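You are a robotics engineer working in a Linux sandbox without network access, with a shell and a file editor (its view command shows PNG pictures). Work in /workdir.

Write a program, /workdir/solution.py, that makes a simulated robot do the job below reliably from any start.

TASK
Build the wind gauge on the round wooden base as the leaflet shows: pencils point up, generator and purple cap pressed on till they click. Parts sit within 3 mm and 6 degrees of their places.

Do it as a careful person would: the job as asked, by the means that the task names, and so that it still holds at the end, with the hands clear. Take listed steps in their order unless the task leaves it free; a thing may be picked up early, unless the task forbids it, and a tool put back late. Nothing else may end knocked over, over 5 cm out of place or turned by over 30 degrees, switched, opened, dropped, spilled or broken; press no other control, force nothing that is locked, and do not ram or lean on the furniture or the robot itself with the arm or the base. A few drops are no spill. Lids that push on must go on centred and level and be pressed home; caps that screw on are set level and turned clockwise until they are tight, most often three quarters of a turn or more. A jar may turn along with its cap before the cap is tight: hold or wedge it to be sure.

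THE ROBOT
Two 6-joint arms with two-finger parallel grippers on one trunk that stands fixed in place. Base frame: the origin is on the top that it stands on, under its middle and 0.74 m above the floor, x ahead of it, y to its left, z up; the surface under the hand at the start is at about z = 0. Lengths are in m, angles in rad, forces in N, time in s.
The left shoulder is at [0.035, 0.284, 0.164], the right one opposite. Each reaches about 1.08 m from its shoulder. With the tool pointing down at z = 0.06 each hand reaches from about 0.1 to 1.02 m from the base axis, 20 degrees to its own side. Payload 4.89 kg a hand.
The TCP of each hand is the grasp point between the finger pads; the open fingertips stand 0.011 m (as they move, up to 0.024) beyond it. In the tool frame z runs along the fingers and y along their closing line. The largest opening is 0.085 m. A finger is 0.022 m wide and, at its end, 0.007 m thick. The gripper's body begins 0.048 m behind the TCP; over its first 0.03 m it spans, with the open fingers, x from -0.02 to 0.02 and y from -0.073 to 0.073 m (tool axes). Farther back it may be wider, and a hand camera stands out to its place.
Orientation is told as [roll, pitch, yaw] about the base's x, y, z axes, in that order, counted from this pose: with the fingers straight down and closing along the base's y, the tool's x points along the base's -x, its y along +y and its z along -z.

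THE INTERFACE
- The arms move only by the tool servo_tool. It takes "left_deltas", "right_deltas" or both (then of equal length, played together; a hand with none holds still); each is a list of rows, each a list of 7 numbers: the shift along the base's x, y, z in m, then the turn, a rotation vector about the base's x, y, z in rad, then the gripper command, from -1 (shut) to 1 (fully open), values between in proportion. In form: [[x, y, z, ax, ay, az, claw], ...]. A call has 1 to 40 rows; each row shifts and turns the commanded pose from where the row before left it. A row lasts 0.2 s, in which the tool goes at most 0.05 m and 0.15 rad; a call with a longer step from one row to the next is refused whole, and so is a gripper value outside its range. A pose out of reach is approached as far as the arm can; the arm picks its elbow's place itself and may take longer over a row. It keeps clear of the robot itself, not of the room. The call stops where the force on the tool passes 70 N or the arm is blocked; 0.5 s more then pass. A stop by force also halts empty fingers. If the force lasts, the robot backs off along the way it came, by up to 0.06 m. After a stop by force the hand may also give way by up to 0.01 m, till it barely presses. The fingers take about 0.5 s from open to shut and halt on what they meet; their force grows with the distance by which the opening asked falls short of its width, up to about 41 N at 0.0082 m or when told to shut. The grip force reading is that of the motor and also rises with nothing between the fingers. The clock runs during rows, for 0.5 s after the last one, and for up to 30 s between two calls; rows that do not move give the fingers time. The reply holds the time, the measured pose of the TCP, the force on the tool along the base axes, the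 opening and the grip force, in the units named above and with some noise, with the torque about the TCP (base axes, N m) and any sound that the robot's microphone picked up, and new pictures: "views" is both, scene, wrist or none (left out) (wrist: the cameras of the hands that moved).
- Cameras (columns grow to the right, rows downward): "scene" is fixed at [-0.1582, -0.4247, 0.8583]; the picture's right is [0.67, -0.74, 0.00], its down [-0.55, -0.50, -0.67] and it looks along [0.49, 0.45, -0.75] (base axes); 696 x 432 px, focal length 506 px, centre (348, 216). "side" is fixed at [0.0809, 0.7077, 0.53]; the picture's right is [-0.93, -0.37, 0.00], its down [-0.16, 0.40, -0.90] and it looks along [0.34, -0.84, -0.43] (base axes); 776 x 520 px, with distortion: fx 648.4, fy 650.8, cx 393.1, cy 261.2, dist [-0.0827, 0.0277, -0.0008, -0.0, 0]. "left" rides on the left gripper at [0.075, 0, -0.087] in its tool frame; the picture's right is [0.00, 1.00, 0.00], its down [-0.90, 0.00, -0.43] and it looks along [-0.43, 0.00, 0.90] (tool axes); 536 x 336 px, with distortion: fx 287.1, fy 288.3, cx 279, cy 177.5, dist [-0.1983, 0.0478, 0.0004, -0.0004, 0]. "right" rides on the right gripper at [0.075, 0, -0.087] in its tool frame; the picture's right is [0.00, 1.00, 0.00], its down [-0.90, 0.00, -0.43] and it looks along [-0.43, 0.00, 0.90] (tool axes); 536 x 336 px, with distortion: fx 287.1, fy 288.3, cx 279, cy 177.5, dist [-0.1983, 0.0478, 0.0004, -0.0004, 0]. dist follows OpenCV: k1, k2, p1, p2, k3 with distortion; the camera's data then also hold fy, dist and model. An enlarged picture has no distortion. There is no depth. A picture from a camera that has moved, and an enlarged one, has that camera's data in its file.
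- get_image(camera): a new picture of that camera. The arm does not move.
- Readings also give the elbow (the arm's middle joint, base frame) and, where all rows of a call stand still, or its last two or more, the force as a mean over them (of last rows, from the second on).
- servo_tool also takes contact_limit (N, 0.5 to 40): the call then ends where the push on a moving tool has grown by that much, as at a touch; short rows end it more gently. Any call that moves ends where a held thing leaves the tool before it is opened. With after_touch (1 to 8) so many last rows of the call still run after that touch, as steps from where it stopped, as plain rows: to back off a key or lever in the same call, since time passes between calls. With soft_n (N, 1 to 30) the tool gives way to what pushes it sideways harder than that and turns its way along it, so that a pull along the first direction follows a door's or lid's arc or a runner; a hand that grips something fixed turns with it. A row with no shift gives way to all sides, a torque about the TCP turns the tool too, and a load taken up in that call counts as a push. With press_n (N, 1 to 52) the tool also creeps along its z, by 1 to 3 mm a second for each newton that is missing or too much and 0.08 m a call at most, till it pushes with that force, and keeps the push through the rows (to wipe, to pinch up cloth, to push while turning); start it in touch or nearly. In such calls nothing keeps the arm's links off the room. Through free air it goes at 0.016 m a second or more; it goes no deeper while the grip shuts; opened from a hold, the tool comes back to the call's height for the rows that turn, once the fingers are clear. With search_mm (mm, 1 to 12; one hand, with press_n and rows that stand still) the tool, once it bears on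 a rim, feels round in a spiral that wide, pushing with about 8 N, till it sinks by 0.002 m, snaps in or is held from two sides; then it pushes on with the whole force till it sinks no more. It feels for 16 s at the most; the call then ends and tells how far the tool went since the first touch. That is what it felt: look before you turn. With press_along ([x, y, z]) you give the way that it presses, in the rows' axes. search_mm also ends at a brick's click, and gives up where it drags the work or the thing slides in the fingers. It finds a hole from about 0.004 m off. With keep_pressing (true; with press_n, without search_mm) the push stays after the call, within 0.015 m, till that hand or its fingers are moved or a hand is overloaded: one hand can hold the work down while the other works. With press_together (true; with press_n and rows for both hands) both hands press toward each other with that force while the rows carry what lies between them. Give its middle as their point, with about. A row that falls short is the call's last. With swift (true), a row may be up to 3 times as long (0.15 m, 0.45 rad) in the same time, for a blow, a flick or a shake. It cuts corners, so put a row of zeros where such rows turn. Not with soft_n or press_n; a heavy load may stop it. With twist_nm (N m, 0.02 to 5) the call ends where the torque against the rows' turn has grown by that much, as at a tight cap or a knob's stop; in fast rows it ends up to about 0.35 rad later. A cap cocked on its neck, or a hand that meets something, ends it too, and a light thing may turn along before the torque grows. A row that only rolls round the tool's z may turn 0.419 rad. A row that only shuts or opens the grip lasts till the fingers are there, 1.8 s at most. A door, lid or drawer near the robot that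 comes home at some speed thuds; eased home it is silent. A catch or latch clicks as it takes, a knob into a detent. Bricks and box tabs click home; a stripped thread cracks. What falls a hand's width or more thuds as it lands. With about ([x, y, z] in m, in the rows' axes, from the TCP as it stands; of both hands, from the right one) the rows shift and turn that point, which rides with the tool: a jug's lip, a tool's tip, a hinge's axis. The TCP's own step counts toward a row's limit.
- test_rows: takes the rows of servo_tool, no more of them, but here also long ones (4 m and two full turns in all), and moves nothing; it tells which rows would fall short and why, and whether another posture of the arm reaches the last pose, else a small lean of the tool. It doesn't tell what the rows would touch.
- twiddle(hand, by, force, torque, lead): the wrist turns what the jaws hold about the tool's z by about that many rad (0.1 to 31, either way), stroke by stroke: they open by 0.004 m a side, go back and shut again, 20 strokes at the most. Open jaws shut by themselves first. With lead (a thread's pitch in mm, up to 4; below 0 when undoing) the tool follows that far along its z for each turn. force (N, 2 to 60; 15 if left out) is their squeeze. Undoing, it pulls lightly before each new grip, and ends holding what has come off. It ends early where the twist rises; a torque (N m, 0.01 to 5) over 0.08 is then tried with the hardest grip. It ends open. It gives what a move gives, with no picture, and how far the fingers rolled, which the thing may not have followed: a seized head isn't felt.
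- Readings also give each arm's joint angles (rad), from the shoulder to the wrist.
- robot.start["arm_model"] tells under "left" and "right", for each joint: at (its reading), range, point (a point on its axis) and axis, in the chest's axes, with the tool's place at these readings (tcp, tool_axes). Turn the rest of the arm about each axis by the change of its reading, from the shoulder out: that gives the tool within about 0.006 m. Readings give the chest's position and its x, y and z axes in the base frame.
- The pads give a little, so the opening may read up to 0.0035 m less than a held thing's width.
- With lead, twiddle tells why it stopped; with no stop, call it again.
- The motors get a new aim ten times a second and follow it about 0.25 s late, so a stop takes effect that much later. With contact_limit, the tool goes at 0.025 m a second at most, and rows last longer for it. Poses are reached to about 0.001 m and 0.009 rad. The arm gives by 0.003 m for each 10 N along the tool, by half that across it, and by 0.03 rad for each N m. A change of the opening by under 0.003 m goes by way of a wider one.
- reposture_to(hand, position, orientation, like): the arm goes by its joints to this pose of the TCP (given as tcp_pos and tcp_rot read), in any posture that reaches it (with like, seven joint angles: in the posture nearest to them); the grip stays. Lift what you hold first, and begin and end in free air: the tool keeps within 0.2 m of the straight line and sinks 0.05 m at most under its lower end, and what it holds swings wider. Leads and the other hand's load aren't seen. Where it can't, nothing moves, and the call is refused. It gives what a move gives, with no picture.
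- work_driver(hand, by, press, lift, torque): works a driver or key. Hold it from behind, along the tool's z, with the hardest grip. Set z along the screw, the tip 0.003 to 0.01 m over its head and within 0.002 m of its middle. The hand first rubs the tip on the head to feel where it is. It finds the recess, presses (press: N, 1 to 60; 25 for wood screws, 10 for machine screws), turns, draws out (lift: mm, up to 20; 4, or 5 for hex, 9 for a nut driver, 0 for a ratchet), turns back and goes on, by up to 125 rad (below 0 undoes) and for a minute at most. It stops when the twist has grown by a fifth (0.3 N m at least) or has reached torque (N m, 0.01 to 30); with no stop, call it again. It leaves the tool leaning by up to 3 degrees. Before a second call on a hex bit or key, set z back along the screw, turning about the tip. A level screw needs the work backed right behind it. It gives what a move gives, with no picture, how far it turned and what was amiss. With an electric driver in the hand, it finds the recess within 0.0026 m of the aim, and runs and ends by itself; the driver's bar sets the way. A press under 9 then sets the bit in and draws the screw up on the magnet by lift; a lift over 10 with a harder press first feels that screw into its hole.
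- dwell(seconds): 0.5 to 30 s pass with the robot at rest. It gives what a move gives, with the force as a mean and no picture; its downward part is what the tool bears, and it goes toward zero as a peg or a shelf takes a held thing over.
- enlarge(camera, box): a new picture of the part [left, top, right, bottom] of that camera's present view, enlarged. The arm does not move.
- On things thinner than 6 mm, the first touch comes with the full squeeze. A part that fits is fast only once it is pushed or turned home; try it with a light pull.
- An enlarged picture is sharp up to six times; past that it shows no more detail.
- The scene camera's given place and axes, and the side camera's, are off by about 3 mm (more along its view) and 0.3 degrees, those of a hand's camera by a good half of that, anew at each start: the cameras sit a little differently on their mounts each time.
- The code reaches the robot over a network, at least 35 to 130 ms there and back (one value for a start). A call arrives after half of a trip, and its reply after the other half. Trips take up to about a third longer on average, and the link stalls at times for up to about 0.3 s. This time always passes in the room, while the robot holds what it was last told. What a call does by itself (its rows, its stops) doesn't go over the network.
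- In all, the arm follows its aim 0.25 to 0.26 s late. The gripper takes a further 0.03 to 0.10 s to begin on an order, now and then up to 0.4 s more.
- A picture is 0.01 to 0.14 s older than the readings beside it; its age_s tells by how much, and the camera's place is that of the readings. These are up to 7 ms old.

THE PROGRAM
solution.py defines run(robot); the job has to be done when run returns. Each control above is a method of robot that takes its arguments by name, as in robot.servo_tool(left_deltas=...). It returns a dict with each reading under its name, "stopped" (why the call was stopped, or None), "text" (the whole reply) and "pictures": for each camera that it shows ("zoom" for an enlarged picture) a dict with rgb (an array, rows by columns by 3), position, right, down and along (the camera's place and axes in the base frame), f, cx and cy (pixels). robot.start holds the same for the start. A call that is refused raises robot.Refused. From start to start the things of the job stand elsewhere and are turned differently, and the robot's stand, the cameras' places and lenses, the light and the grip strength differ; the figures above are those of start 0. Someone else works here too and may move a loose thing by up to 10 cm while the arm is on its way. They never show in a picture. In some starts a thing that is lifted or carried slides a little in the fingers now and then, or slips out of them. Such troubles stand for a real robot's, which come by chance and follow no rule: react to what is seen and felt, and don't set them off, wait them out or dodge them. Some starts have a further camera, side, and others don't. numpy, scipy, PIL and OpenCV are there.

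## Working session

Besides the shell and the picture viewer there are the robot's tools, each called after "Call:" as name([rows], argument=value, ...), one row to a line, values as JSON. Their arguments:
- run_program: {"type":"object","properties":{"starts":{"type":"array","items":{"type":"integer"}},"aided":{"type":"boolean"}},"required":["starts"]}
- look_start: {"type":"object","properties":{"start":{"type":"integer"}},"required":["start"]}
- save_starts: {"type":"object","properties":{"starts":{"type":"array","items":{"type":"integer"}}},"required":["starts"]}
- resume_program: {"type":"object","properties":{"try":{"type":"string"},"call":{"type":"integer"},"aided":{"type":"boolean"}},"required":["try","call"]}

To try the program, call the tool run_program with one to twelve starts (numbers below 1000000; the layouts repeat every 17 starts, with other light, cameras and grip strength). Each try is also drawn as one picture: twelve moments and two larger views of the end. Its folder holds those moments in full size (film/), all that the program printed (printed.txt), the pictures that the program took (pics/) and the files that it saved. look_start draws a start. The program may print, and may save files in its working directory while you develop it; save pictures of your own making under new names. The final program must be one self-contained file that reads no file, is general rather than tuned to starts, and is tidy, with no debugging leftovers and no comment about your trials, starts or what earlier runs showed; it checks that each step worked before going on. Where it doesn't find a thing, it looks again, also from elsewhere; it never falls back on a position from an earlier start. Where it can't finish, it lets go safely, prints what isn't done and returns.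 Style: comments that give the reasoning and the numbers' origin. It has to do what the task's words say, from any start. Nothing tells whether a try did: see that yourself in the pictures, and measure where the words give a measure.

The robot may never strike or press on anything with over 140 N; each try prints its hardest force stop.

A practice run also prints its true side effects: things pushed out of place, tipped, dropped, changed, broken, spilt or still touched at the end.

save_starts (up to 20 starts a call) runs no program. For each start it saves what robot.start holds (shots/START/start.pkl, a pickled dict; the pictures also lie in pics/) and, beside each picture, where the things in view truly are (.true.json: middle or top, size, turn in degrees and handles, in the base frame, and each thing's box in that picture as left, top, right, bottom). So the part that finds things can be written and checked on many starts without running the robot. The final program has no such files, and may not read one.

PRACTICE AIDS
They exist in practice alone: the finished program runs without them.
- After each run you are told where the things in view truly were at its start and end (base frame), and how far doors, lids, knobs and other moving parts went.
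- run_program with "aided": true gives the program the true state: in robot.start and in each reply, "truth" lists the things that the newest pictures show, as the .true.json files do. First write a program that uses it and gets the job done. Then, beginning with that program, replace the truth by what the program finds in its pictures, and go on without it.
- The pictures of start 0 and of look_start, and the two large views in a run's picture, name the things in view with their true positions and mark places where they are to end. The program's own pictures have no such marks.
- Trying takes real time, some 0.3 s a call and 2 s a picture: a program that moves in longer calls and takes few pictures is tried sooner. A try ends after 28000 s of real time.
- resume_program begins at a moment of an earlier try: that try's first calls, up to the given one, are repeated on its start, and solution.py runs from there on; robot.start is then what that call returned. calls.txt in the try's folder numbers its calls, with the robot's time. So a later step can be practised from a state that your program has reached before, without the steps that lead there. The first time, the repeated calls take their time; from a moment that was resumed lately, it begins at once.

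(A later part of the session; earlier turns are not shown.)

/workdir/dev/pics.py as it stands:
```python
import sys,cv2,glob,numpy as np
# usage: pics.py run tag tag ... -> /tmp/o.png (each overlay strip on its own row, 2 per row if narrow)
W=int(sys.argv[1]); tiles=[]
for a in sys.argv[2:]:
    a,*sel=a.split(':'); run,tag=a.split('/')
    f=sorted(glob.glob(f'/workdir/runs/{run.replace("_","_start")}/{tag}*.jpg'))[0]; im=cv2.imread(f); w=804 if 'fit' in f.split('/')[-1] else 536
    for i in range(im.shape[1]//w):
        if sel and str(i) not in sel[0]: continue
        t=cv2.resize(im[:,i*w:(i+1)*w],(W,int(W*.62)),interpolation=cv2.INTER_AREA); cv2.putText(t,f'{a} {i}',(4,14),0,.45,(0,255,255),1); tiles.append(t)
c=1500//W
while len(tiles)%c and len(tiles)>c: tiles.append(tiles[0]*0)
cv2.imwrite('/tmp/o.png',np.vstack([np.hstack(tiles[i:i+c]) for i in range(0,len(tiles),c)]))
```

```bash
cd /workdir && a=$(grep -n "===== scoop 4" runs/028_start35/log.txt | cut -d: -f1); sed -n "$a,\$p" runs/028_start35/log.txt | grep -v TEXT | grep -E "rec|plan|SETB|> pick|> put|left w|right w|contact_limit.*c-1|c-1.00.*contact" | cut -c1-170 | head -90; cat src/55_grips.py
```

```text
   rec702_217_white at[496.98 353.48  13.6 ] tilt63 ev151 like[0.85] err0.8 t1.9
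   rec707_218_white at[497.04 353.18  13.11] tilt64 ev164 like[0.4  0.83] err0.2 t6.5
 plan inf 1.8s
   #710 t1472.6 l 21r d[  1.04  -0.87 -78.58] c-1.00 {'soft_n': 30, 'contact_limit': 5} -> [497.1 404.   37.4] F[-0.1, -0.4, 0.3] op0.1 
   #711 t1478.6 l 27r d[ -0.06 -50.67   0.02] c-1.00 {'soft_n': 30, 'contact_limit': 5} -> [497.5 354.4  37.7] F[0.0, -0.7, 0.2] op0.1 
  SETBACK the scoop had to be moved to get a grip on it
   rec717_219_white at[496.67 322.04  16.88] tilt88 ev114 like[0.8] err8.0 t1.7
   rec719_220_white at[509.51 295.61  21.96] tilt17 ev40 like[0.53] err31.5 t4.6
   rec719_221_metal at[511.76 284.82  20.06] tilt97 ev23 like[0.49] err218.4 t2.9
   rec719_222_black at[473.14 277.84  31.98] tilt83 ev33 like[0.] err404.9 t1.8
   rec724_223_white at[496.28 320.73   9.84] tilt90 ev199 like[0.79 0.79] err0.9 t8.2
 plan inf 3.2s
   #727 t1534.7 r 21r d[ -1.86   0.76 -77.28] c-1.00 {'soft_n': 30, 'contact_limit': 5} -> [471.1 364.5  37.2] F[0.4, 0.2, -0.3] op0.2 
   #728 t1540.5 r 26r d[ 24.64 -42.84   0.22] c-1.00 {'soft_n': 30, 'contact_limit': 5} -> [495.5 322.9  38.2] F[-0.1, 0.3, 3.0] op0.2 
  SETBACK the scoop had to be moved to get a grip on it
   rec734_224_white at[511.49 294.24   8.57] tilt92 ev146 like[0.81] err0.7 t2.0
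   rec738_225_white at[511.01 294.01   9.47] tilt91 ev224 like[0.59 0.81] err0.5 t11.2
 plan inf 1.8s
   #741 t1577.4 r 22r d[  1.11   1.3  -80.09] c-1.00 {'soft_n': 30, 'contact_limit': 5} -> [503.  242.   36.5] F[-0.8, -0.6, 0.3] op0.1 
   #742 t1583.2 r 26r d[-0.99 49.1  -0.09] c-1.00 {'soft_n': 30, 'contact_limit': 5} -> [503.7 291.4  36.4] F[0.0, 0.3, -0.3] op0.1 
  SETBACK the scoop had to be moved to get a grip on it
   rec748_226_white at[509.12 303.66  29.11] tilt89 ev62 like[0.59] err22.4 t3.0
   rec750_227_white at[488.24 297.43  34.11] tilt150 ev66 like[0.55] err34.1 t3.1
   rec750_228_metal at[447.86 306.17  29.62] tilt86 ev28 like[0.58] err176.8 t1.4
   rec750_229_black at[475.75 293.27  30.65] tilt83 ev17 like[0.01] err418.7 t1.0
   rec753_230_white at[510.86 294.22   9.3 ] tilt90 ev223 like[0.85 0.59] err0.4 t6.2
 plan inf 3.0s
   #757 t1636.7 l 22r d[  0.66   1.44 -80.14] c-1.00 {'soft_n': 30, 'contact_limit': 5} -> [501.5 241.7  36.5] F[-0.8, 0.1, -0.7] op0.0 
   #758 t1642.5 l 26r d[ 0.36 49.44 -0.34] c-1.00 {'soft_n': 30, 'contact_limit': 5} -> [501.7 291.4  36.8] F[0.0, 0.1, -0.6] op0.0 
  SETBACK the scoop had to be moved to get a grip on it
   rec764_231_white at[508.26 329.72  20.5 ] tilt141 ev12 like[0.38] err18.9 t2.2
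  SETBACK the scoop is not where it was seen
   rec769_232_white at[507.83 292.38  16.93] tilt91 ev59 like[0.58] err8.7 t2.2
   rec769_233_metal at[490.53 297.03  36.92] tilt158 ev29 like[0.62] err198.9 t0.7
   rec769_234_black at[512.31 274.76  20.54] tilt65 ev11 like[0.13] err427.1 t0.4
   rec770_235_white at[500.39 340.52  49.4 ] tilt28 ev24 like[0.47] err38.6 t1.6
   rec770_236_metal at[474.62 318.7   25.97] tilt77 ev5 like[0.4] err203.3 t0.7
   rec770_237_black at[487.18 355.67  44.15] tilt105 ev-31 like[0.] err477.2 t0.5
   rec773_238_white at[510.87 293.94   9.57] tilt92 ev85 like[0.67] err0.6 t1.5
   rec777_239_white at[511.   294.42   9.4 ] tilt91 ev202 like[0.71 0.67] err0.6 t5.6
 plan inf 3.0s
   #781 t1709.5 r 21r d[ -0.1   -0.74 -77.5 ] c-1.00 {'soft_n': 30, 'contact_limit': 5} -> [502.4 242.3  36.1] F[0.1, -0.5, -0.9] op0.0 
   #782 t1715.2 r 26r d[-0.4  49.16  0.3 ] c-1.00 {'soft_n': 30, 'contact_limit': 5} -> [502.  292.7  36.7] F[0.6, -0.1, 0.1] op0.0 
  SETBACK the scoop had to be moved to get a grip on it
   rec788_240_white at[514.19 309.25  17.11] tilt112 ev39 like[0.45] err17.6 t1.5
  SETBACK the scoop is not where it was seen
   rec792_241_white at[480.63 479.38  26.07] tilt6 ev35 like[0.53] err128.1 t1.5
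   rec792_242_metal at[476.17 518.65  27.73] tilt92 ev2 like[0.36] err355.6 t0.7
   rec792_243_black at[476.29 512.02  31.04] tilt92 ev16 like[0.02] err609.1 t0.5
   rec793_244_white at[479.33 483.37  30.68] tilt15 ev23 like[0.44] err132.7 t1.5
   rec793_245_metal at[466.5  458.83  22.35] tilt98 ev23 like[0.49] err301.8 t0.7
   rec793_246_black at[466.77 473.75  28.29] tilt90 ev-29 like[0.] err570.3 t0.4
   rec794_247_white at[518.84 362.49  13.68] tilt27 ev32 like[0.55] err23.8 t1.8
   rec794_248_metal at[511.21 329.15  33.47] tilt148 ev15 like[0.48] err232.1 t0.6
   rec794_249_black at[478.31 314.41  20.71] tilt93 ev-0 like[0.] err437.2 t0.4
   rec795_250_white at[483.05 261.43  27.22] tilt141 ev-3 like[0.42] err46.6 t1.5
   rec795_251_metal at[479.83 217.94  34.24] tilt86 ev13 like[0.44] err169.4 t0.6
   rec795_252_black at[469.4  230.88  37.03] tilt87 ev35 like[0.77] err366.4 t0.4
   rec800_253_white at[508.67 295.81   5.9 ] tilt86 ev126 like[0.69] err4.3 t1.4
   rec800_254_metal at[498.17 310.94  27.74] tilt165 ev34 like[0.67] err215.4 t0.6
   rec800_255_black at[521.1  290.94  20.98] tilt104 ev-25 like[0.] err445.1 t0.4
   rec803_256_white at[510.99 294.61   9.06] tilt88 ev111 like[0.74] err0.6 t1.7
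   rec805_257_yellow at[488.36 364.65  27.91] tilt69 ev57 like[0.72] err120.5 t0.7
   rec806_258_yellow at[497.67 285.39  52.4 ] tilt48 ev54 like[0.66] err122.7 t1.2
   rec810_259_white at[511.03 294.56   9.39] tilt89 ev262 like[0.86 0.75] err0.7 t5.9
   rec812_260_yellow at[528.74 344.32   5.56] tilt86 ev54 like[0.57 0.31] err158.9 t2.3
 plan inf 1.8s
  SETBACK the scoop had to be moved to get a grip on it
   rec815_261_white at[508.93 298.34   5.98] tilt85 ev126 like[0.71] err5.7 t1.5
   rec817_262_yellow at[510.45 223.05  30.02] tilt81 ev34 like[0.57] err144.6 t0.9
   rec818_263_yellow at[526.86 350.42   2.3 ] tilt93 ev54 like[0.5] err159.3 t0.8
   rec821_264_white at[510.79 294.32   9.03] tilt92 ev250 like[0.84 0.71] err0.4 t5.9
 plan inf 1.8s
   #825 t1820.6 r 22r d[  1.49  -0.87 -80.64] c-1.00 {'soft_n': 30, 'contact_limit': 5} -> [502.4 347.2  37.9] F[0.0, -0.3, 1.0] op0.1 
   #826 t1826.5 r 27r d[ -0.61 -51.07  -0.54] c-1.00 {'soft_n': 30, 'contact_limit': 5} -> [502.2 295.5  38.7] F[-0.4, -0.3, 3.4] op0.1 
  SETBACK the scoop had to be moved to get a grip on it
   rec833_265_white at[504.74 264.29  11.  ] tilt86 ev76 like[0.57] err5.6 t1.5
   rec837_266_white at[510.3  263.69   9.05] tilt92 ev186 like[0.74 0.62] err0.4 t5.9
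 plan inf 1.8s
  SETBACK the scoop had to be moved to get a grip on it
   rec841_267_white at[509.79 263.44   9.74] tilt93 ev116 like[0.83] err1.0 t1.5
   rec843_268_yellow at[510.54 223.45  31.26] tilt82 ev62 like[0.62] err144.4 t0.9
   rec847_269_white at[510.33 263.68   9.  ] tilt91 ev220 like[0.76 0.79] err0.5 t5.6
 plan inf 2.0s
  SETBACK the scoop had to be moved to get a grip on it
   rec851_270_white at[509.76 263.46   9.12] tilt93 ev135 like[0.85] err0.6 t1.6
   rec853_271_yellow at[509.87 223.02  31.74] tilt81 ev62 like[0.58] err143.6 t0.8
   rec856_272_white at[510.35 263.85   8.64] tilt90 ev228 like[0.76 0.8 ] err0.5 t5.6
 plan inf 1.8s
  SETBACK the scoop had to be moved to get a grip on it
# --------------------------------------------------------------------------------------------
# Planning grips

TIP_GAP = 1.2 * MM  # left ahead of the fingertips; the arms stop within half of that
# How wide the fingers open on each side, what they keep from other things sideways, and its cost.
ALLOWANCES = ((4 * MM, 3 * MM, 0.0), (2 * MM, 1.2 * MM, 1.5))
STANDOFFS = np.array([0.04, 0.06, 0.09, 0.13])


@lru_cache(None)
def swept_boxes(shut, open_):
    """The lower and upper corners of boxes that hold the hand at two openings and between."""
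    middles, halves = np.moveaxis([gripper_boxes(shut), gripper_boxes(open_)], 1, 0)
    return (middles - halves).min(0), (middles + halves).max(0)


def room_ahead(points, shut, open_, margin):
    """How far along its z a tool can come before it meets one of the points, given in its axes."""
    low, high = swept_boxes(shut, open_)
    x, y = points[:, 0], np.abs(points[:, 1])
    near = (x > low[:, 0].min() - margin) & (x < high[:, 0].max() + margin) & (y < high[:, 1].max() + margin)
    x, y, z = x[near], y[near], points[near, 2]
    return min(z.min(initial=1.0, where=(x > x0 - margin) & (x < x1 + margin) & (y > y0 - margin) & (y < y1 + margin)) - z1
               for (x0, y0, _), (x1, y1, z1) in zip(low, high)) - TIP_GAP


class Grip:
    """A line along which a hand comes at a pinch. Its depth is the TCP's place on that line."""

    def __init__(self, kind, pinch, axes, offset):
        self.kind, self.pinch, self.width = kind, pinch, pinch.width
        self.axes, self.line = axes, axes @ shift(offset)
        spots = carry(inverse(self.line) @ pinch.pose, pinch.spots)
        self.spots = spots[np.abs(spots[:, 0]) < 10.5 * MM, ::2] - (0, tip_reach(self.width))
        # At least 8 mm of the pad lies on the part, to allow for a slide; over 25 gains nothing.
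        first, last = self.spots[:, 1].min(initial=1), self.spots[:, 1].max(initial=-1)
        self.ideal = np.clip(last + 0.5 * MM, first + 8 * MM, first + 25 * MM)
        self.least_cost = self.cost(self.ideal)

    def cost(self, depth):
        """Grows as the pads' hold gets shorter, shallower or less central."""
        held = self.spots[self.spots[:, 1] < depth]
        if len(held) < 2:
            return np.inf
        extent = length(np.ptp(held, axis=0))
        bite = min(depth - held[:, 1].min(), 11 * MM - np.abs(held[:, 0]).min() - MM)  # from the pad's tip or side
        if extent < 3 * MM or bite < 2.5 * MM:
            return np.inf
        return (self.pinch.cost + (6 * MM / extent) ** 2 + (3.5 * MM / bite) ** 2
                + (held[:, 0].mean() / (10 * MM)) ** 2)

    @cached_property
    def deepest(self):
        """The best depth that the part itself leaves room for."""
        points = carry(inverse(self.line), self.kind.shape.points)
        return min(self.ideal, room_ahead(points, self.width + 3 * MM, self.width + 8 * MM, 1 * MM))


@lru_cache(None)
def grips_of(kind):
    """The grips on a part, in steps of 15 degrees round each pinch and of 4 mm across it."""
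    grips = []
    for pinch, tilt, side in itertools.product(kind.pinches, np.arange(-165, 181, 15) * DEG, (0, np.pi)):
        mirrored = kind.sides % 2 == 0 and abs(pinch.pose[2, 1]) < 0.5 and not pinch.pose[:2, 3].any()
        if tilt >= 0 or not mirrored:  # else half a turn of the part gives the same grip
            axes = pinch.pose @ turn(Y, tilt) @ turn(Z, side)
            grips += [Grip(kind, pinch, axes, offset) for offset in np.arange(-8, 9) * 4 * MM]
    return [grip for grip in grips if grip.least_cost < 6]


@dataclass
class Hold:
    """A hand on a part at a site: the part's pose, turned to suit the grip, and the way in."""
    hand: str
    grip: Grip
    part: np.ndarray
    depth: float
    gap: float
    standoff: float
    cost: float

    @property
    def in_part(self):
        return self.grip.line @ shift(z=self.depth)

    @property
    def tool(self):
        return self.part @ self.in_part

    @property
    def opening(self):
        return self.grip.width + 2 * self.gap


class Site:
    """A part's pose among its surroundings; tells how a hand can get at it there."""

    def __init__(self, rig, part, pose, lean_cost):
        self.rig, self.lean_cost = rig, lean_cost
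        if part.kind.sides == ROUND and abs(pose[2, 2]) < 0.99:  # one pinch of a lying part is level
            pose = pose @ turn(Z, heading(pose[2, :2]))
        self.poses = pose @ part.kind.symmetries
        self.points = rig.world.points_near(carry(pose, part.shape.middle), [part])
        self.obstacles = rig.obstacles([part])
        self.known = {}

    def leans(self, grip):
        """For each of the part's like poses, what the tool's lean from the vertical costs."""
        angles = np.arccos(np.clip(-self.poses[:, 2, :3] @ grip.axes[:3, 2], -1, 1))
        return np.where(angles < 92 * DEG, self.lean_cost * (angles / (45 * DEG)) ** 2, np.inf)

    def reaches(self, hand, grip):
        """The like poses at which the arm can take the grip, as (cost, pose, standoff), best first."""
        key = hand, id(grip.axes)
            leans = self.leans(grip)
            poses, leans = self.poses[np.isfinite(leans)], leans[np.isfinite(leans)]
            tools = poses @ grip.line @ shift(z=grip.ideal)
            ways = np.array([[tool @ shift(z=-back) for back in (0, *STANDOFFS)] for tool in tools])
            found = zip(leans, poses, *self.rig.standoffs(hand, ways, self.obstacles))
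            self.known[key] = sorted(((lean + cost, pose, STANDOFFS[index]) for lean, pose, index, cost in found
                                      if np.isfinite(cost)), key=lambda reach: reach[0])

    def holds(self, hand, grip):
        """The holds with that grip, each as deep as the surroundings allow."""
        key = hand, grip
            self.known[key], best = [], np.inf
            for cost, pose, standoff in self.reaches(hand, grip):
                if cost + grip.cost(grip.deepest) >= best:
                    break
                points = carry(inverse(pose @ grip.line), self.points)
                for gap, margin, extra in ALLOWANCES:
                    depth = min(grip.deepest, room_ahead(points, grip.width, grip.width + 2 * gap, margin))
                    if cost + extra + grip.cost(depth) < best:
                        best = cost + extra + grip.cost(depth)
                        self.known[key].append(Hold(hand, grip, pose, depth, gap, standoff, cost + extra))


def best_holds(kind, sites, hand, count, limit=np.inf):
    """The cheapest ways for a hand to have a part in one grip at all the sites.

    Each is its cost and a hold for each site.
    """
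    found, bounds = [], []
    for grip in grips_of(kind):
        bounds.append((grip.least_cost + sum(site.leans(grip).min() for site in sites), grip))
    for bound, grip in sorted(bounds, key=lambda entry: entry[0]):
        if bound >= (found[count - 1][0] if len(found) >= count else limit):
            break
        if all(site.reaches(hand, grip) for site in sites) and np.isfinite(grip.cost(grip.deepest)):
            choices = []
            for holds in itertools.product(*(site.holds(hand, grip) for site in sites)):
                depth = min(hold.depth for hold in holds)
                choices.append((grip.cost(depth) + sum(hold.cost for hold in holds),
                                [replace(hold, depth=depth) for hold in holds]))
            found += [choice for choice in sorted(choices, key=lambda choice: choice[0])[:1] if choice[0] < limit]
            found.sort(key=lambda choice: choice[0])
    return found[:count]


def passes(coming, staying):
    """Whether one hand can come to its hold on a part, or leave it, while the other has its own."""
    points = carry(inverse(coming.in_part) @ staying.in_part, gripper_points(staying.grip.width))
    return room_ahead(points, coming.grip.width, coming.opening, 4 * MM) > 3 * MM


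def meeting(rig, part, giver, taker):
    """Where in the air two holds can be had at once, as (cost, giver, taker), or None."""
    towards = giver.in_part[:3, 2] + taker.in_part[:3, 2] + 0.01 * Z
    hanging = swing(towards, -Z) @ shift(*-(giver.in_part[:3, 3] + taker.in_part[:3, 3]) / 2)
    poses = np.array([shift(*spot) @ turn(Z, yaw) @ hanging
                      for spot in rig.world.meeting_spots() for yaw in np.arange(18) * 20 * DEG])
    obstacles, costs, reaches = rig.obstacles([part]), np.zeros(len(poses)), []
    for hold in giver, taker:
        ways = poses[:, None] @ hold.in_part @ np.array([shift(z=-back) for back in (0, 0.1)])
        postures = rig.arms[hold.hand].joints(ways).reshape(len(poses), 2, 6)
        costs += rig.strain(hold.hand, postures[:, 0]) + 0 * postures[:, 1, 0]
        reaches.append(postures)
    for index in np.argsort(costs)[:np.isfinite(costs).sum()][:12]:
        gives, takes = (postures[index] for postures in reaches)
        gaps = [rig.clearance(giver.hand, gives, obstacles, takes[1]),
                rig.clearance(taker.hand, takes, obstacles, gives[1])]
        if np.concatenate(gaps).min() > 2 * rig.LEAST:
            return costs[index], *(replace(hold, part=poses[index], standoff=0.1) for hold in (giver, taker))
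    return None


def plan_grips(rig, part, seat):
    """The holds that take a part to its seat: two of one hand, or two of each hand in turn."""
    here, there = Site(rig, part, part.pose, 0.5), Site(rig, part, seat, 2.0)
    plans = [plan for hand in HANDS for plan in best_holds(part.kind, [here, there], hand, 1, 12)]
    handover_cost = 4.0
    limit = min([cost for cost, _ in plans], default=np.inf) - handover_cost
    pairs = []
    for hand in HANDS if limit > 0 else ():
        takes = best_holds(part.kind, [there], other(hand), 40, limit)
        gives = best_holds(part.kind, [here], hand, 120, limit) if takes else []
        pairs += [(first + second, give, take) for first, (give,) in gives for second, (take,) in takes]
    tries = 0
    for cost, give, take in sorted(pairs, key=lambda pair: pair[0]):
        if tries > 60 or cost + handover_cost > min([cost for cost, _ in plans], default=np.inf):
            break
        if passes(take, give) and passes(give, take):
            tries += 1
            found = meeting(rig, part, give, take)
            if found:
                plans.append((cost + handover_cost + found[0], [give, *found[1:], take]))
    return min(plans, key=lambda plan: plan[0], default=(np.inf, None))


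def landing(part, held, opening):
    """How a held part is best laid down: a cost, and the tool's pose when it lies at the origin.

    It should come down low and level, so as not to topple, and as upright as may be.
    """
    middle = carry(held, part.shape.middle)
    points = np.r_[part.shape.hull @ held[:3, :3].T + middle, gripper_points(opening)]
    leans = np.arange(-54, 55, 3) * DEG
    tools = np.array([frame(TOOL_DOWN) @ turn(Y, lean) @ shift(*-middle) for lean in leans])
    heights = -np.min(tools[:, 2, :3] @ points.T + tools[:, 2, 3:], 1)
    poses = tools @ held
    costs = 200 * heights + 8 * np.abs(slant(poses)) + leans ** 2
    if not part.kind.reversible:
        costs += 8 * np.maximum(-poses[:, 2, 2], 0)
    best = np.argmin(costs)
    return costs[best], shift(z=heights[best]) @ tools[best]


def plan_stopover(rig, part):
    """A good hold in which a part can be taken up to be laid down in the open, or None."""
    here = Site(rig, part, part.pose, 0.5)
    holds = [(cost + landing(part, inverse(hold.in_part), hold.grip.width)[0], hold)
             for hand in HANDS for cost, (hold,) in best_holds(part.kind, [here], hand, 200, 5)]
    return min(holds, key=lambda entry: entry[0], default=(0, None))[1]


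PUSH = 0.04  # takes a part clear of what it leans on


def plan_push(rig, part):
    """How shut fingers can push a part into the open: the hand, its first pose and its shift; or None."""
    world, points, obstacles = rig.world, part.points(), rig.obstacles([part])
    around = world.points_near(part.middle, [part])

    def dislike(way):
        passed = points + np.linspace(0, PUSH, 6)[1:, None, None] * way
        blocked = sum(thing.shape.holds(carry(inverse(thing.pose), passed)).mean()
                      for thing in world.near(part.middle, 0.1, [part]))
        blocked += np.mean(passed[..., 2] < world.floor(passed) - MM)
        # The mat's edge is in the way too: of fingers on the bench, and of a part that would tip over it.
        room = np.minimum(obstacles.distance(passed[-1]), np.abs(world.off_mat(passed[-1])))
        return 30 * blocked - 200 * np.minimum(room, 0.03).mean()

    options = []
    for way in sorted((slanted(90, bearing) for bearing in range(0, 360, 15)), key=dislike)[:12]:
        along, across = (points - part.middle) @ way, (points - part.middle) @ np.cross(Z, way)
        for aside, roll in itertools.product(np.arange(-4, 5) * 3 * MM, np.arange(4) * 90 * DEG):
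            # Shut, the fingers span 22 by 28 mm, and 14 mm at their very tips.
            behind = along[np.abs(across - aside) < 0.017].min() - 0.017
            start = (shift(*part.middle) @ turn(Z, heading(way)) @ shift(behind, aside)
                     @ frame(TOOL_DOWN) @ turn(Z, roll))
            start = start @ shift(z=min(room_ahead(carry(inverse(start), around - gone * way), 0, 0, 2 * MM)
                                        for gone in np.linspace(0, PUSH + 0.01, 4)))
            bite = points[np.abs(across - aside) < 6 * MM, 2].max(initial=0) - start[2, 3] + tip_reach(0)
            for hand in HANDS if bite > 3 * MM else ():
                ways = np.array([[start @ shift(z=-back) for back in (0, *STANDOFFS)]])
                cost = dislike(way) + 4 * MM / bite + abs(aside) / 0.01 + rig.standoffs(hand, ways, obstacles)[1][0]
                options += [(cost, hand, start, (PUSH + 0.01) * way)] if np.isfinite(cost) else []
    return min(options, key=lambda option: option[0])[1:] if options else None
```

```bash
cd /workdir && python dev/pics.py 500 028_35/rec707_218 028_35/rec738_225 028_35/rec856_272; ls runs/028_start35/ck_* ; cat dev/e_why.py; sed -n 1,158p src/48_room.py
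```

```text
runs/028_start35/ck_105.pkl
runs/028_start35/ck_147.pkl
runs/028_start35/ck_192.pkl
runs/028_start35/ck_235.pkl
runs/028_start35/ck_276.pkl
runs/028_start35/ck_321.pkl
runs/028_start35/ck_360.pkl
runs/028_start35/ck_402.pkl
runs/028_start35/ck_441.pkl
runs/028_start35/ck_483.pkl
runs/028_start35/ck_538.pkl
runs/028_start35/ck_582.pkl
runs/028_start35/ck_699.pkl
runs/028_start35/ck_969.pkl
from fake import *
n,title=sys.argv[1:3]
Builder.ATTEMPTS=1
b=start_of(n)
names=['col']*4+['sho']*3+['upp']*7+['elb']*4+['for']*7+['w1']*2+['w2']*3+['w3']*4+['hand']*10+['load']
def why(rig,hand,q,beside):
    c,r=rig.balls(hand,q); ob=rig.obstacles(); D=box_distance(ob.offsets(c[0,4:]),ob.halves)-r[4:,None]; D[:3]+=0.04; i,j=np.unravel_index(D.argmin(),D.shape)
    c2,r2=rig.balls(other(hand),beside); G=length(c[0][:,None]-c2[0])-r[:,None]-r2; a,bb=np.unravel_index(G.argmin(),G.shape)
    return f"q{q} room {D.min()*1000:.0f} {names[i+4]}/box{j} own {rig.arms[hand].own_clearance(c[:,:44],r[:44])[0]*1000:.0f} other {G.min()*1000:.0f} {names[a]}/{names[bb]}"
_r=Rig.route; LOGS=[]
def route(s,hand,start,goal,beside,m):
    t=time.time(); p=_r(s,hand,start,goal,beside,m)
    LOGS.append(f"  route {hand} {m} {None if p is None else len(p)} {time.time()-t:.1f}s"+('' if p is not None else f"\n     from {why(s,hand,start,beside)}\n     to   {why(s,hand,goal,beside)}\n     beside {beside}")); return p
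Rig.route=route
_t=Rig.travel
def travel(s,goals,still=None):
    LOGS.clear(); ok=_t(s,goals,still)
    if not ok and CUR.get('n',0)<int(sys.argv[3]): CUR['n']=CUR.get('n',0)+1; print('TRAVEL failed',sys._getframe(2).f_code.co_name,sys._getframe(3).f_code.co_name); print('\n'.join(LOGS))
    return ok
_a=Rig.aside
def aside(s,hand,busy,sights=()):
    r=_a(s,hand,busy,sights)
    if r is None and sys._getframe(1).f_code.co_name=='try_to_go': print('no aside',hand,busy[0])
    return r
for step in b.steps:
    if step.title==title: Rig.travel=travel; Rig.aside=aside
    if not b.persist(step.title,b.attempt,step):
        if step.title==title: break
        b.persist('free',b.free_hands); p=b.world.loose(step.colour)[0]; p.pose,p.loose,step.part=step.seat,False,p
    if step.title==title: break
# --------------------------------------------------------------------------------------------
# The room

MAT_TOP = 0.012


def block(x0, x1, y0, y1, z0, z1):
    """A box along the axes, as the pose of its middle and its half sizes."""
    return (shift((x0 + x1) / 2, (y0 + y1) / 2, (z0 + z1) / 2),
            np.array([x1 - x0, y1 - y0, z1 - z0]) / 2)


# The robot's camera mast, in the base frame; measured in the fixed cameras' pictures.
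MAST = [block(-0.08, 0.08, -0.045, 0.045, 0, 0.12), block(-0.22, -0.08, -0.08, 0.08, 0.74, 0.92),
        (shift(-0.08, 0, 0.44) @ turn(Y, -13 * DEG), np.array([0.025, 0.025, 0.36]))]

# The mat and the furniture, from the foot of the tower; measured likewise.
MAT = block(-0.14, 0.15, -0.333, 0.327, 0, MAT_TOP)
FURNITURE = [block(0.055, 0.5, -1, 1, 0.645, 0.9),          # shelf with its lamp
             block(0.07, 0.5, -0.76, -0.69, 0.59, 0.7),     # its brackets
             block(0.07, 0.5, 0.69, 0.74, 0.59, 0.7),
             block(0.4, 0.6, -1, 1, -1, 1),                 # back wall
             block(-1, 1, -1, -0.745, -1, 1),               # side wall
             block(-0.145, 0.205, -0.74, -0.465, 0, 0.09),  # bin
             block(-0.155, 0.07, 0.347, 0.74, 0, 0.03),     # tray
             block(-0.13, 0.05, 0.42, 0.72, 0, 0.06),       # the cloths in it
             block(0.17, 0.4, 0.45, 0.74, 0, 0.08),         # goggles
             block(0.2, 0.4, -0.74, -0.55, 0, 0.025)]       # calculator

# The leaflet is an A3 sheet that leans back by 30 degrees, here from the bench under its lower
# edge. From the sheet's middle, the box that holds it and its prop, with 6 mm to spare.
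SHEET = shift(z=0.006) @ turn(Y, 30 * DEG) @ shift(z=0.1485), np.array([0, 0.21, 0.1485])
LEAFLET = shift(0.08), SHEET[1] + (0.086, 0.006, 0.006)

# Until they have been measured: where the leaflet may stand, and where parts may be.
ANY_LEAFLET = shift(0.15) @ SHEET[0] @ LEAFLET[0], LEAFLET[1] + (0, 0.13, 0.01)
ANY_PARTS = [block(-0.15, 0.2, -0.37, 0.37, 0, 0.076), block(-0.075, 0.055, 0.105, 0.125, 0, 0.1)]


class Boxes:
    """Obstacles as boxes."""

    def __init__(self, boxes):
        self.unplace = np.array([inverse(pose) for pose, _ in boxes])
        self.halves = np.array([half for _, half in boxes])

    def offsets(self, points):
        """The points as seen from each box."""
        return (np.reshape(points, (-1, 3)) @ self.unplace[:, :3, :3].reshape(-1, 3).T
                ).reshape(*np.shape(points)[:-1], len(self.halves), 3) + self.unplace[:, :3, 3]

    def distance(self, points):
        return box_distance(self.offsets(points), self.halves).min(-1)

    def free_share(self, starts, ends):
        """What share of each straight way lies before the first box."""
        offsets = self.offsets(starts)
        enter, leave = box_crossing(offsets, self.offsets(ends) - offsets, self.halves)
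        return np.where(enter < leave, enter, 1).min(-1, initial=1)


class World:
    """What is known of the bench."""

    def __init__(self):
        self.things = []
        self.foot = None     # of the tower, on the bench
        self.leaflet = ANY_LEAFLET
        self.unseen = ANY_PARTS
        self.last_seen = {}  # for each colour, where a part of it went missing

    def furnish(self, base):
        """Enter the tower's base and the fixtures, which are fixed on the mat round it."""
        self.foot = base.pose[:3, 3] * (1, 1, 0)
        places = [(kind, x, y) for kind, y in ((HOLDER, 0.115), (PEG, 0.17)) for x in (-0.065, -0.01, 0.045)]
        places += [(STAND, -0.008, -0.112 - 0.058 * i) for i in range(4)]
        self.things = [base, Thing(STOPS, base.pose)] + [
            Thing(kind, shift(*self.foot) @ shift(x, y, MAT_TOP)) for kind, x, y in places]
        # Until a look shows otherwise, each holder counts as having its pencil.
        self.things += [Thing(PENCIL, thing.pose, loose=True) for thing in self.things if thing.kind is HOLDER]

    def loose(self, colour=None):
        return [thing for thing in self.things if thing.loose and colour in (None, thing.colour)]

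    def forget(self, part):
        self.things.remove(part)
        self.last_seen[part.colour] = part.middle

    def shortage(self, colour):
        """How many of the kit's parts of a colour are not accounted for."""
        return KIT[colour][1] - sum(thing.colour == colour for thing in self.things)

    def near(self, spot, radius, without=()):
        return [thing for thing in self.things
                if thing not in without and length(thing.middle - spot) < radius + thing.radius]

    def mat(self):
        return shift(*self.foot) @ MAT[0], MAT[1]

    def furniture(self):
        return MAST + [(shift(*self.foot) @ pose, half) for pose, half in (*FURNITURE, self.leaflet)]

    def boxes(self, without=()):
        return (self.furniture() + [(shift(*self.foot) @ pose, half) for pose, half in self.unseen]
                + [thing.box() for thing in self.things if thing not in without])

    def work_area(self):
        """Spots all over the mat and the free bench round it."""
        spots = self.foot + np.mgrid[-0.24:0.21:0.03, -0.375:0.39:0.03, :1].reshape(3, -1).T
        spots[:, 2] = self.heights(spots)
        return spots[spots[:, 2] <= MAT_TOP + MM]

    def free_spots(self):
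        """The spots on the mat that have room round them."""
        spots = self.work_area()
        return spots[(Boxes(self.boxes()).distance(spots + 0.01 * Z) > 0.025) & (self.off_mat(spots) < -0.04)]

    def heights(self, spots):
        """The height of the bench, or of the mat or the low furniture on it, under the spots."""
        ground = np.reshape(spots, (-1, 3)) * (1, 1, 0)
        boxes = Boxes([*self.furniture(), (self.mat()[0], MAT[1] + (2 * MM, 2 * MM, 0))])
        return 0.4 * (1 - boxes.free_share(ground + 0.4 * Z, ground))

    def floor(self, spots):
        """The height of the mat or the bench alone under the spots."""
        return MAT_TOP * (self.off_mat(spots) < 0)

    def ground(self, eye, spot):
        """Where the line of sight through a spot meets the floor, or else the tower."""
        points = np.linspace(eye, eye + (spot - eye) * (self.floor(spot) - eye[2]) / (spot - eye)[2], 300)
        hits = np.arange(300) == 299
        for thing in self.things:
            if not thing.loose and length((thing.pose[:3, 3] - self.foot)[:2]) < 0.05:
                hits |= thing.shape.holds(carry(inverse(thing.pose), points))
        return points[np.argmax(hits)]

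    def off_mat(self, spots):
        return box_distance((spots - self.foot - MAT[0][:3, 3])[..., :2], MAT[1][:2])

    def meeting_spots(self):
        """Places where a part may change hands: low over the mat, so that a slip does no harm."""
        spots = self.foot + np.array([(x, y, 0.13) for x in (-0.06, 0.0, 0.06)
                                      for y in (-0.26, -0.2, -0.14, 0.14, 0.2, 0.26)])
        return spots[np.argsort(np.abs(spots[:, 1]))[:12]]

    def points_near(self, spot, without=()):
        """Points on all that a hand at the spot might touch; they lie closest under the fingers."""
        ground = np.concatenate([
            np.mgrid[-reach:reach:step, -reach:reach:step, :1].reshape(3, -1).T
            for reach, step in ((0.05, 1.5 * MM), (0.2, 6 * MM))]) + spot
        ground[:, 2] = self.heights(ground)
        points = np.concatenate([ground] + [thing.points() for thing in self.near(spot, 0.2, without)])
        # Hands come from above, so the highest points matter most: keep one for each cell.
        points = points[np.argsort(-points[:, 2])]
        cells = np.round(points / (1.5 * MM, 1.5 * MM, 4 * MM)).astype(int) @ (1 << 40, 1 << 20, 1)
        return points[np.unique(cells, return_index=True)[1]]
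```

View /tmp/o.png

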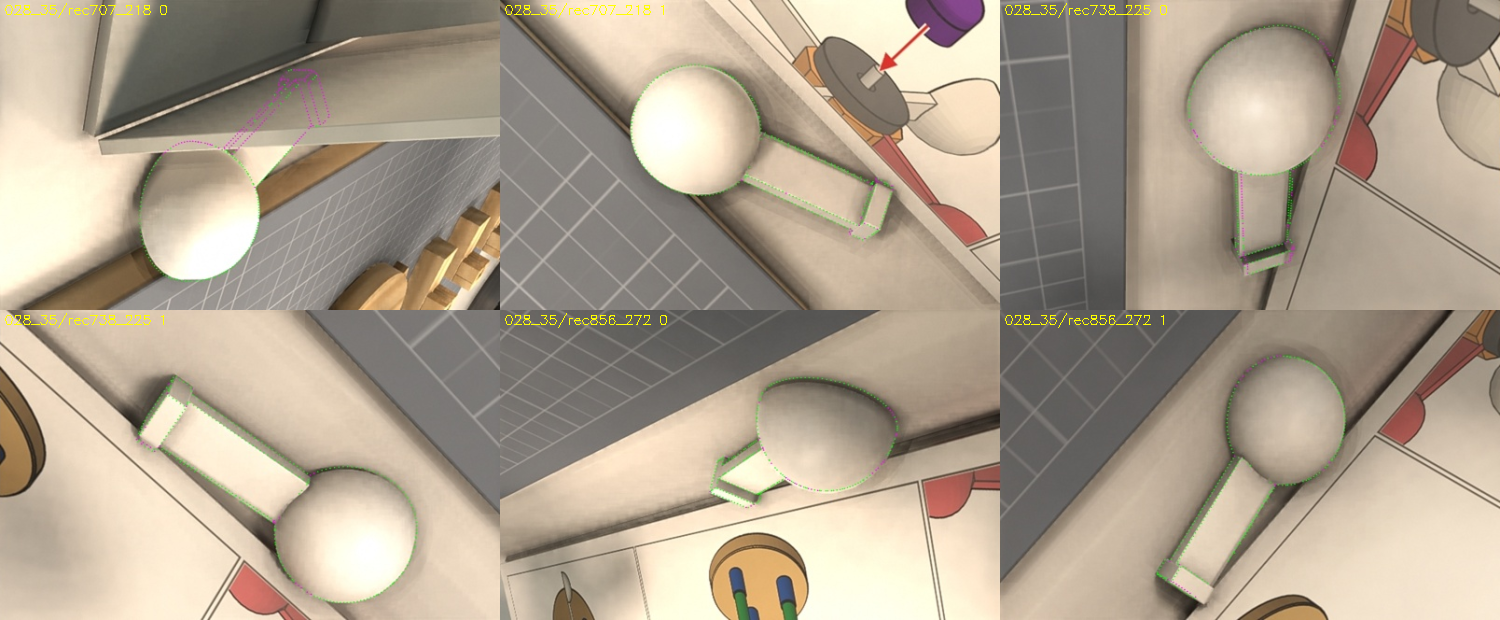

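```bash
cd /workdir && grep -n -B2 -A22 "Traceback" runs/028_start38/log.txt | grep -v TEXT | cut -c1-170 | head -40; echo; grep -v TEXT runs/028_start38/log.txt | grep -B14 "met something" | cut -c1-200; echo;  grep -v TEXT runs/028_start43/log.txt | grep -B14 "met something" | cut -c1-200
```

```text
570-   fit523_155_hub moved[-0.29  0.13  0.26  0.12  0.09 -0.31] at[335.72 -44.67 119.92] tilt0.2 sc[0.73 0.78]
571- > insert
572:Traceback (most recent call last):
573-  File "solution.py", line 2666, in guarded
574-    try: f(*a)
575-         ~^^^^
576-  File "solution.py", line 2527, in attempt
577-    if not any(self.take_aim(step, hand) and self.insert(step, hand) for _ in range(3)):
578-           ~~~^^^^^^^^^^^^^^^^^^^^^^^^^^^^^^^^^^^^^^^^^^^^^^^^^^^^^^^^^^^^^^^^^^^^^^^^^
579-  File "solution.py", line 2527, in <genexpr>
580-    if not any(self.take_aim(step, hand) and self.insert(step, hand) for _ in range(3)):
581-                                             ~~~~~~~~~~~^^^^^^^^^^^^
582-  File "solution.py", line 2624, in g
583-    r=f(s,*a,**k)
584-  File "solution.py", line 2485, in insert
585-    rig.make_room(hand, self.way_in_and_out(step, hand))
586-    ~~~~~~~~~~~~~^^^^^^^^^^^^^^^^^^^^^^^^^^^^^^^^^^^^^^^
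587-  File "solution.py", line 1682, in make_room
588-    if not self.clearance(idle, self.posture(idle), self.obstacles(), postures)[0] > self.LEAST:
589-           ~~~~~~~~~~~~~~^^^^^^^^^^^^^^^^^^^^^^^^^^^^^^^^^^^^^^^^^^^^^^^^^^^^^^
590-  File "solution.py", line 1534, in clearance
591-    near, sizes = self.balls(other(hand), self.posture(other(hand)) if beside is None else beside)
592-                  ~~~~~~~~~~^^^^^^^^^^^^^^^^^^^^^^^^^^^^^^^^^^^^^^^^^^^^^^^^^^^^^^^^^^^^^^^^^^^^^^
593-  File "solution.py", line 1503, in balls
594-    centres, radii = self.arms[hand].bulk(postures)

   rec311_104_green at[391.   306.82   7.  ] tilt90 ev98 like[0.88] err0.2 t0.4
   #313 t598.9 l 16r d[-23.01  26.75  -1.52] c0.04 {} -> [392.1 331.1  89.3] F[0.18, -0.07, -0.17] op44.3 
   rec315_105_green at[391.05 306.88   7.01] tilt90 ev82 like[0.21 0.87] err0.1 t1.9
 plan 5.8 3.2s
     left w15 lean45 az92 tip[ 2.34 -0.   17.66] gap2 so0.06 c2.4+1.1
     left w15 lean45 az-150 tip[ 2.34 -0.   17.66] gap4 so0.04 c2.3+1.1
 > pick
   #317 t607.6 r 8r d[-142.67   61.37   42.79] c0.04 {} -> [174.3  47.7 200.2] F[-0.55, 0.18, 0.03] op44.3 
   #318 t613.4 l 26r d[  0.59 -86.51 -20.43] c0.04 {} -> [394.1 245.5  68.3] F[0.48, -0.3, 0.11] op44.3 
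   fit320_106_sleeve moved[ 0.06 -0.03  0.03  0.07  0.    0.02] at[390.58 326.85   7.13] tilt90.3 sc[0.77 0.28 0.87]
 > close_on
   #321 t617.4 l 6r d[ -1.89  20.2  -20.61] c-0.55 {'soft_n': 30, 'contact_limit': 5} -> [392.2 266.   48. ] F[0.4, -0.2, -0.4] op19.7 
   #322 t619.0 l 9r d[ -0.56  21.12 -21.41] c-0.55 {'soft_n': 30, 'contact_limit': 5} -> [391.7 276.2  36.4] F[-0.1, 1.2, -0.1] op19.7 stopped in row 6 (left hand): the force on the tool changed by as
   #323 t620.6 l 5r d[  0.66 -24.87  24.62] c-0.55 {'soft_n': 30} -> [392.3 251.6  61.4] F[0.7, -0.7, 0.4] op19.7 
  SETBACK the fingers met something on the way to the sleeve

   #121 t282.0 l 18r d[-23.1   88.52 -51.36] c0.04 {} -> [443.3 285.9  96.5] F[0.19, -0.08, -0.1] op43.9 
   rec123_69_yellow at[435.16 237.12  15.96] tilt89 ev132 like[0.72 0.88] err1.6 t4.9
 plan 6.1 8.9s
     left w7 lean1 az-128 tip[-2.39  0.   16.  ] gap4 so0.06 c0.3+0.7
     left w7 lean37 az-160 tip[-2.39  0.   16.  ] gap4 so0.1 c0.3+0.7
     right w7 lean38 az-160 tip[-1.45  0.   46.04] gap4 so0.1 c0.7+0.2
     right w7 lean15 az74 tip[-1.45  0.   46.04] gap4 so0.04 c0.7+0.2
 > pick
   #125 t297.8 l 37r d[  9.42 -26.04   1.39] c0.04 {} -> [454.2 258.3  99.2] F[-0.01, -0.04, -0.29] op43.9 
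   fit127_70_pencil moved[-1.51 -0.95 -0.73  0.43 -0.33  0.09] at[460.55 271.    14.84] tilt90.0 sc[0.84 0.65 0.84]
 > close_on
   #128 t302.4 l 7r d[ -3.43  -0.1  -32.39] c-0.64 {'soft_n': 30, 'contact_limit': 5} -> [450.9 258.3  67.1] F[0.3, 0.4, 0.2] op15.4 
   #129 t304.9 l 9r d[ -0.12   0.01 -30.19] c-0.64 {'soft_n': 30, 'contact_limit': 5} -> [450.6 258.6  36.5] F[-0.3, -0.3, 0.7] op15.4 stopped in row 9 (left hand): the force on the tool changed by as
   #130 t307.1 l 8r d[-0.02 -0.03 65.  ] c-0.64 {'soft_n': 30} -> [450.7 258.3 101.9] F[0.8, 0.1, -1.1] op15.4 
  SETBACK the fingers met something on the way to the pencil
```

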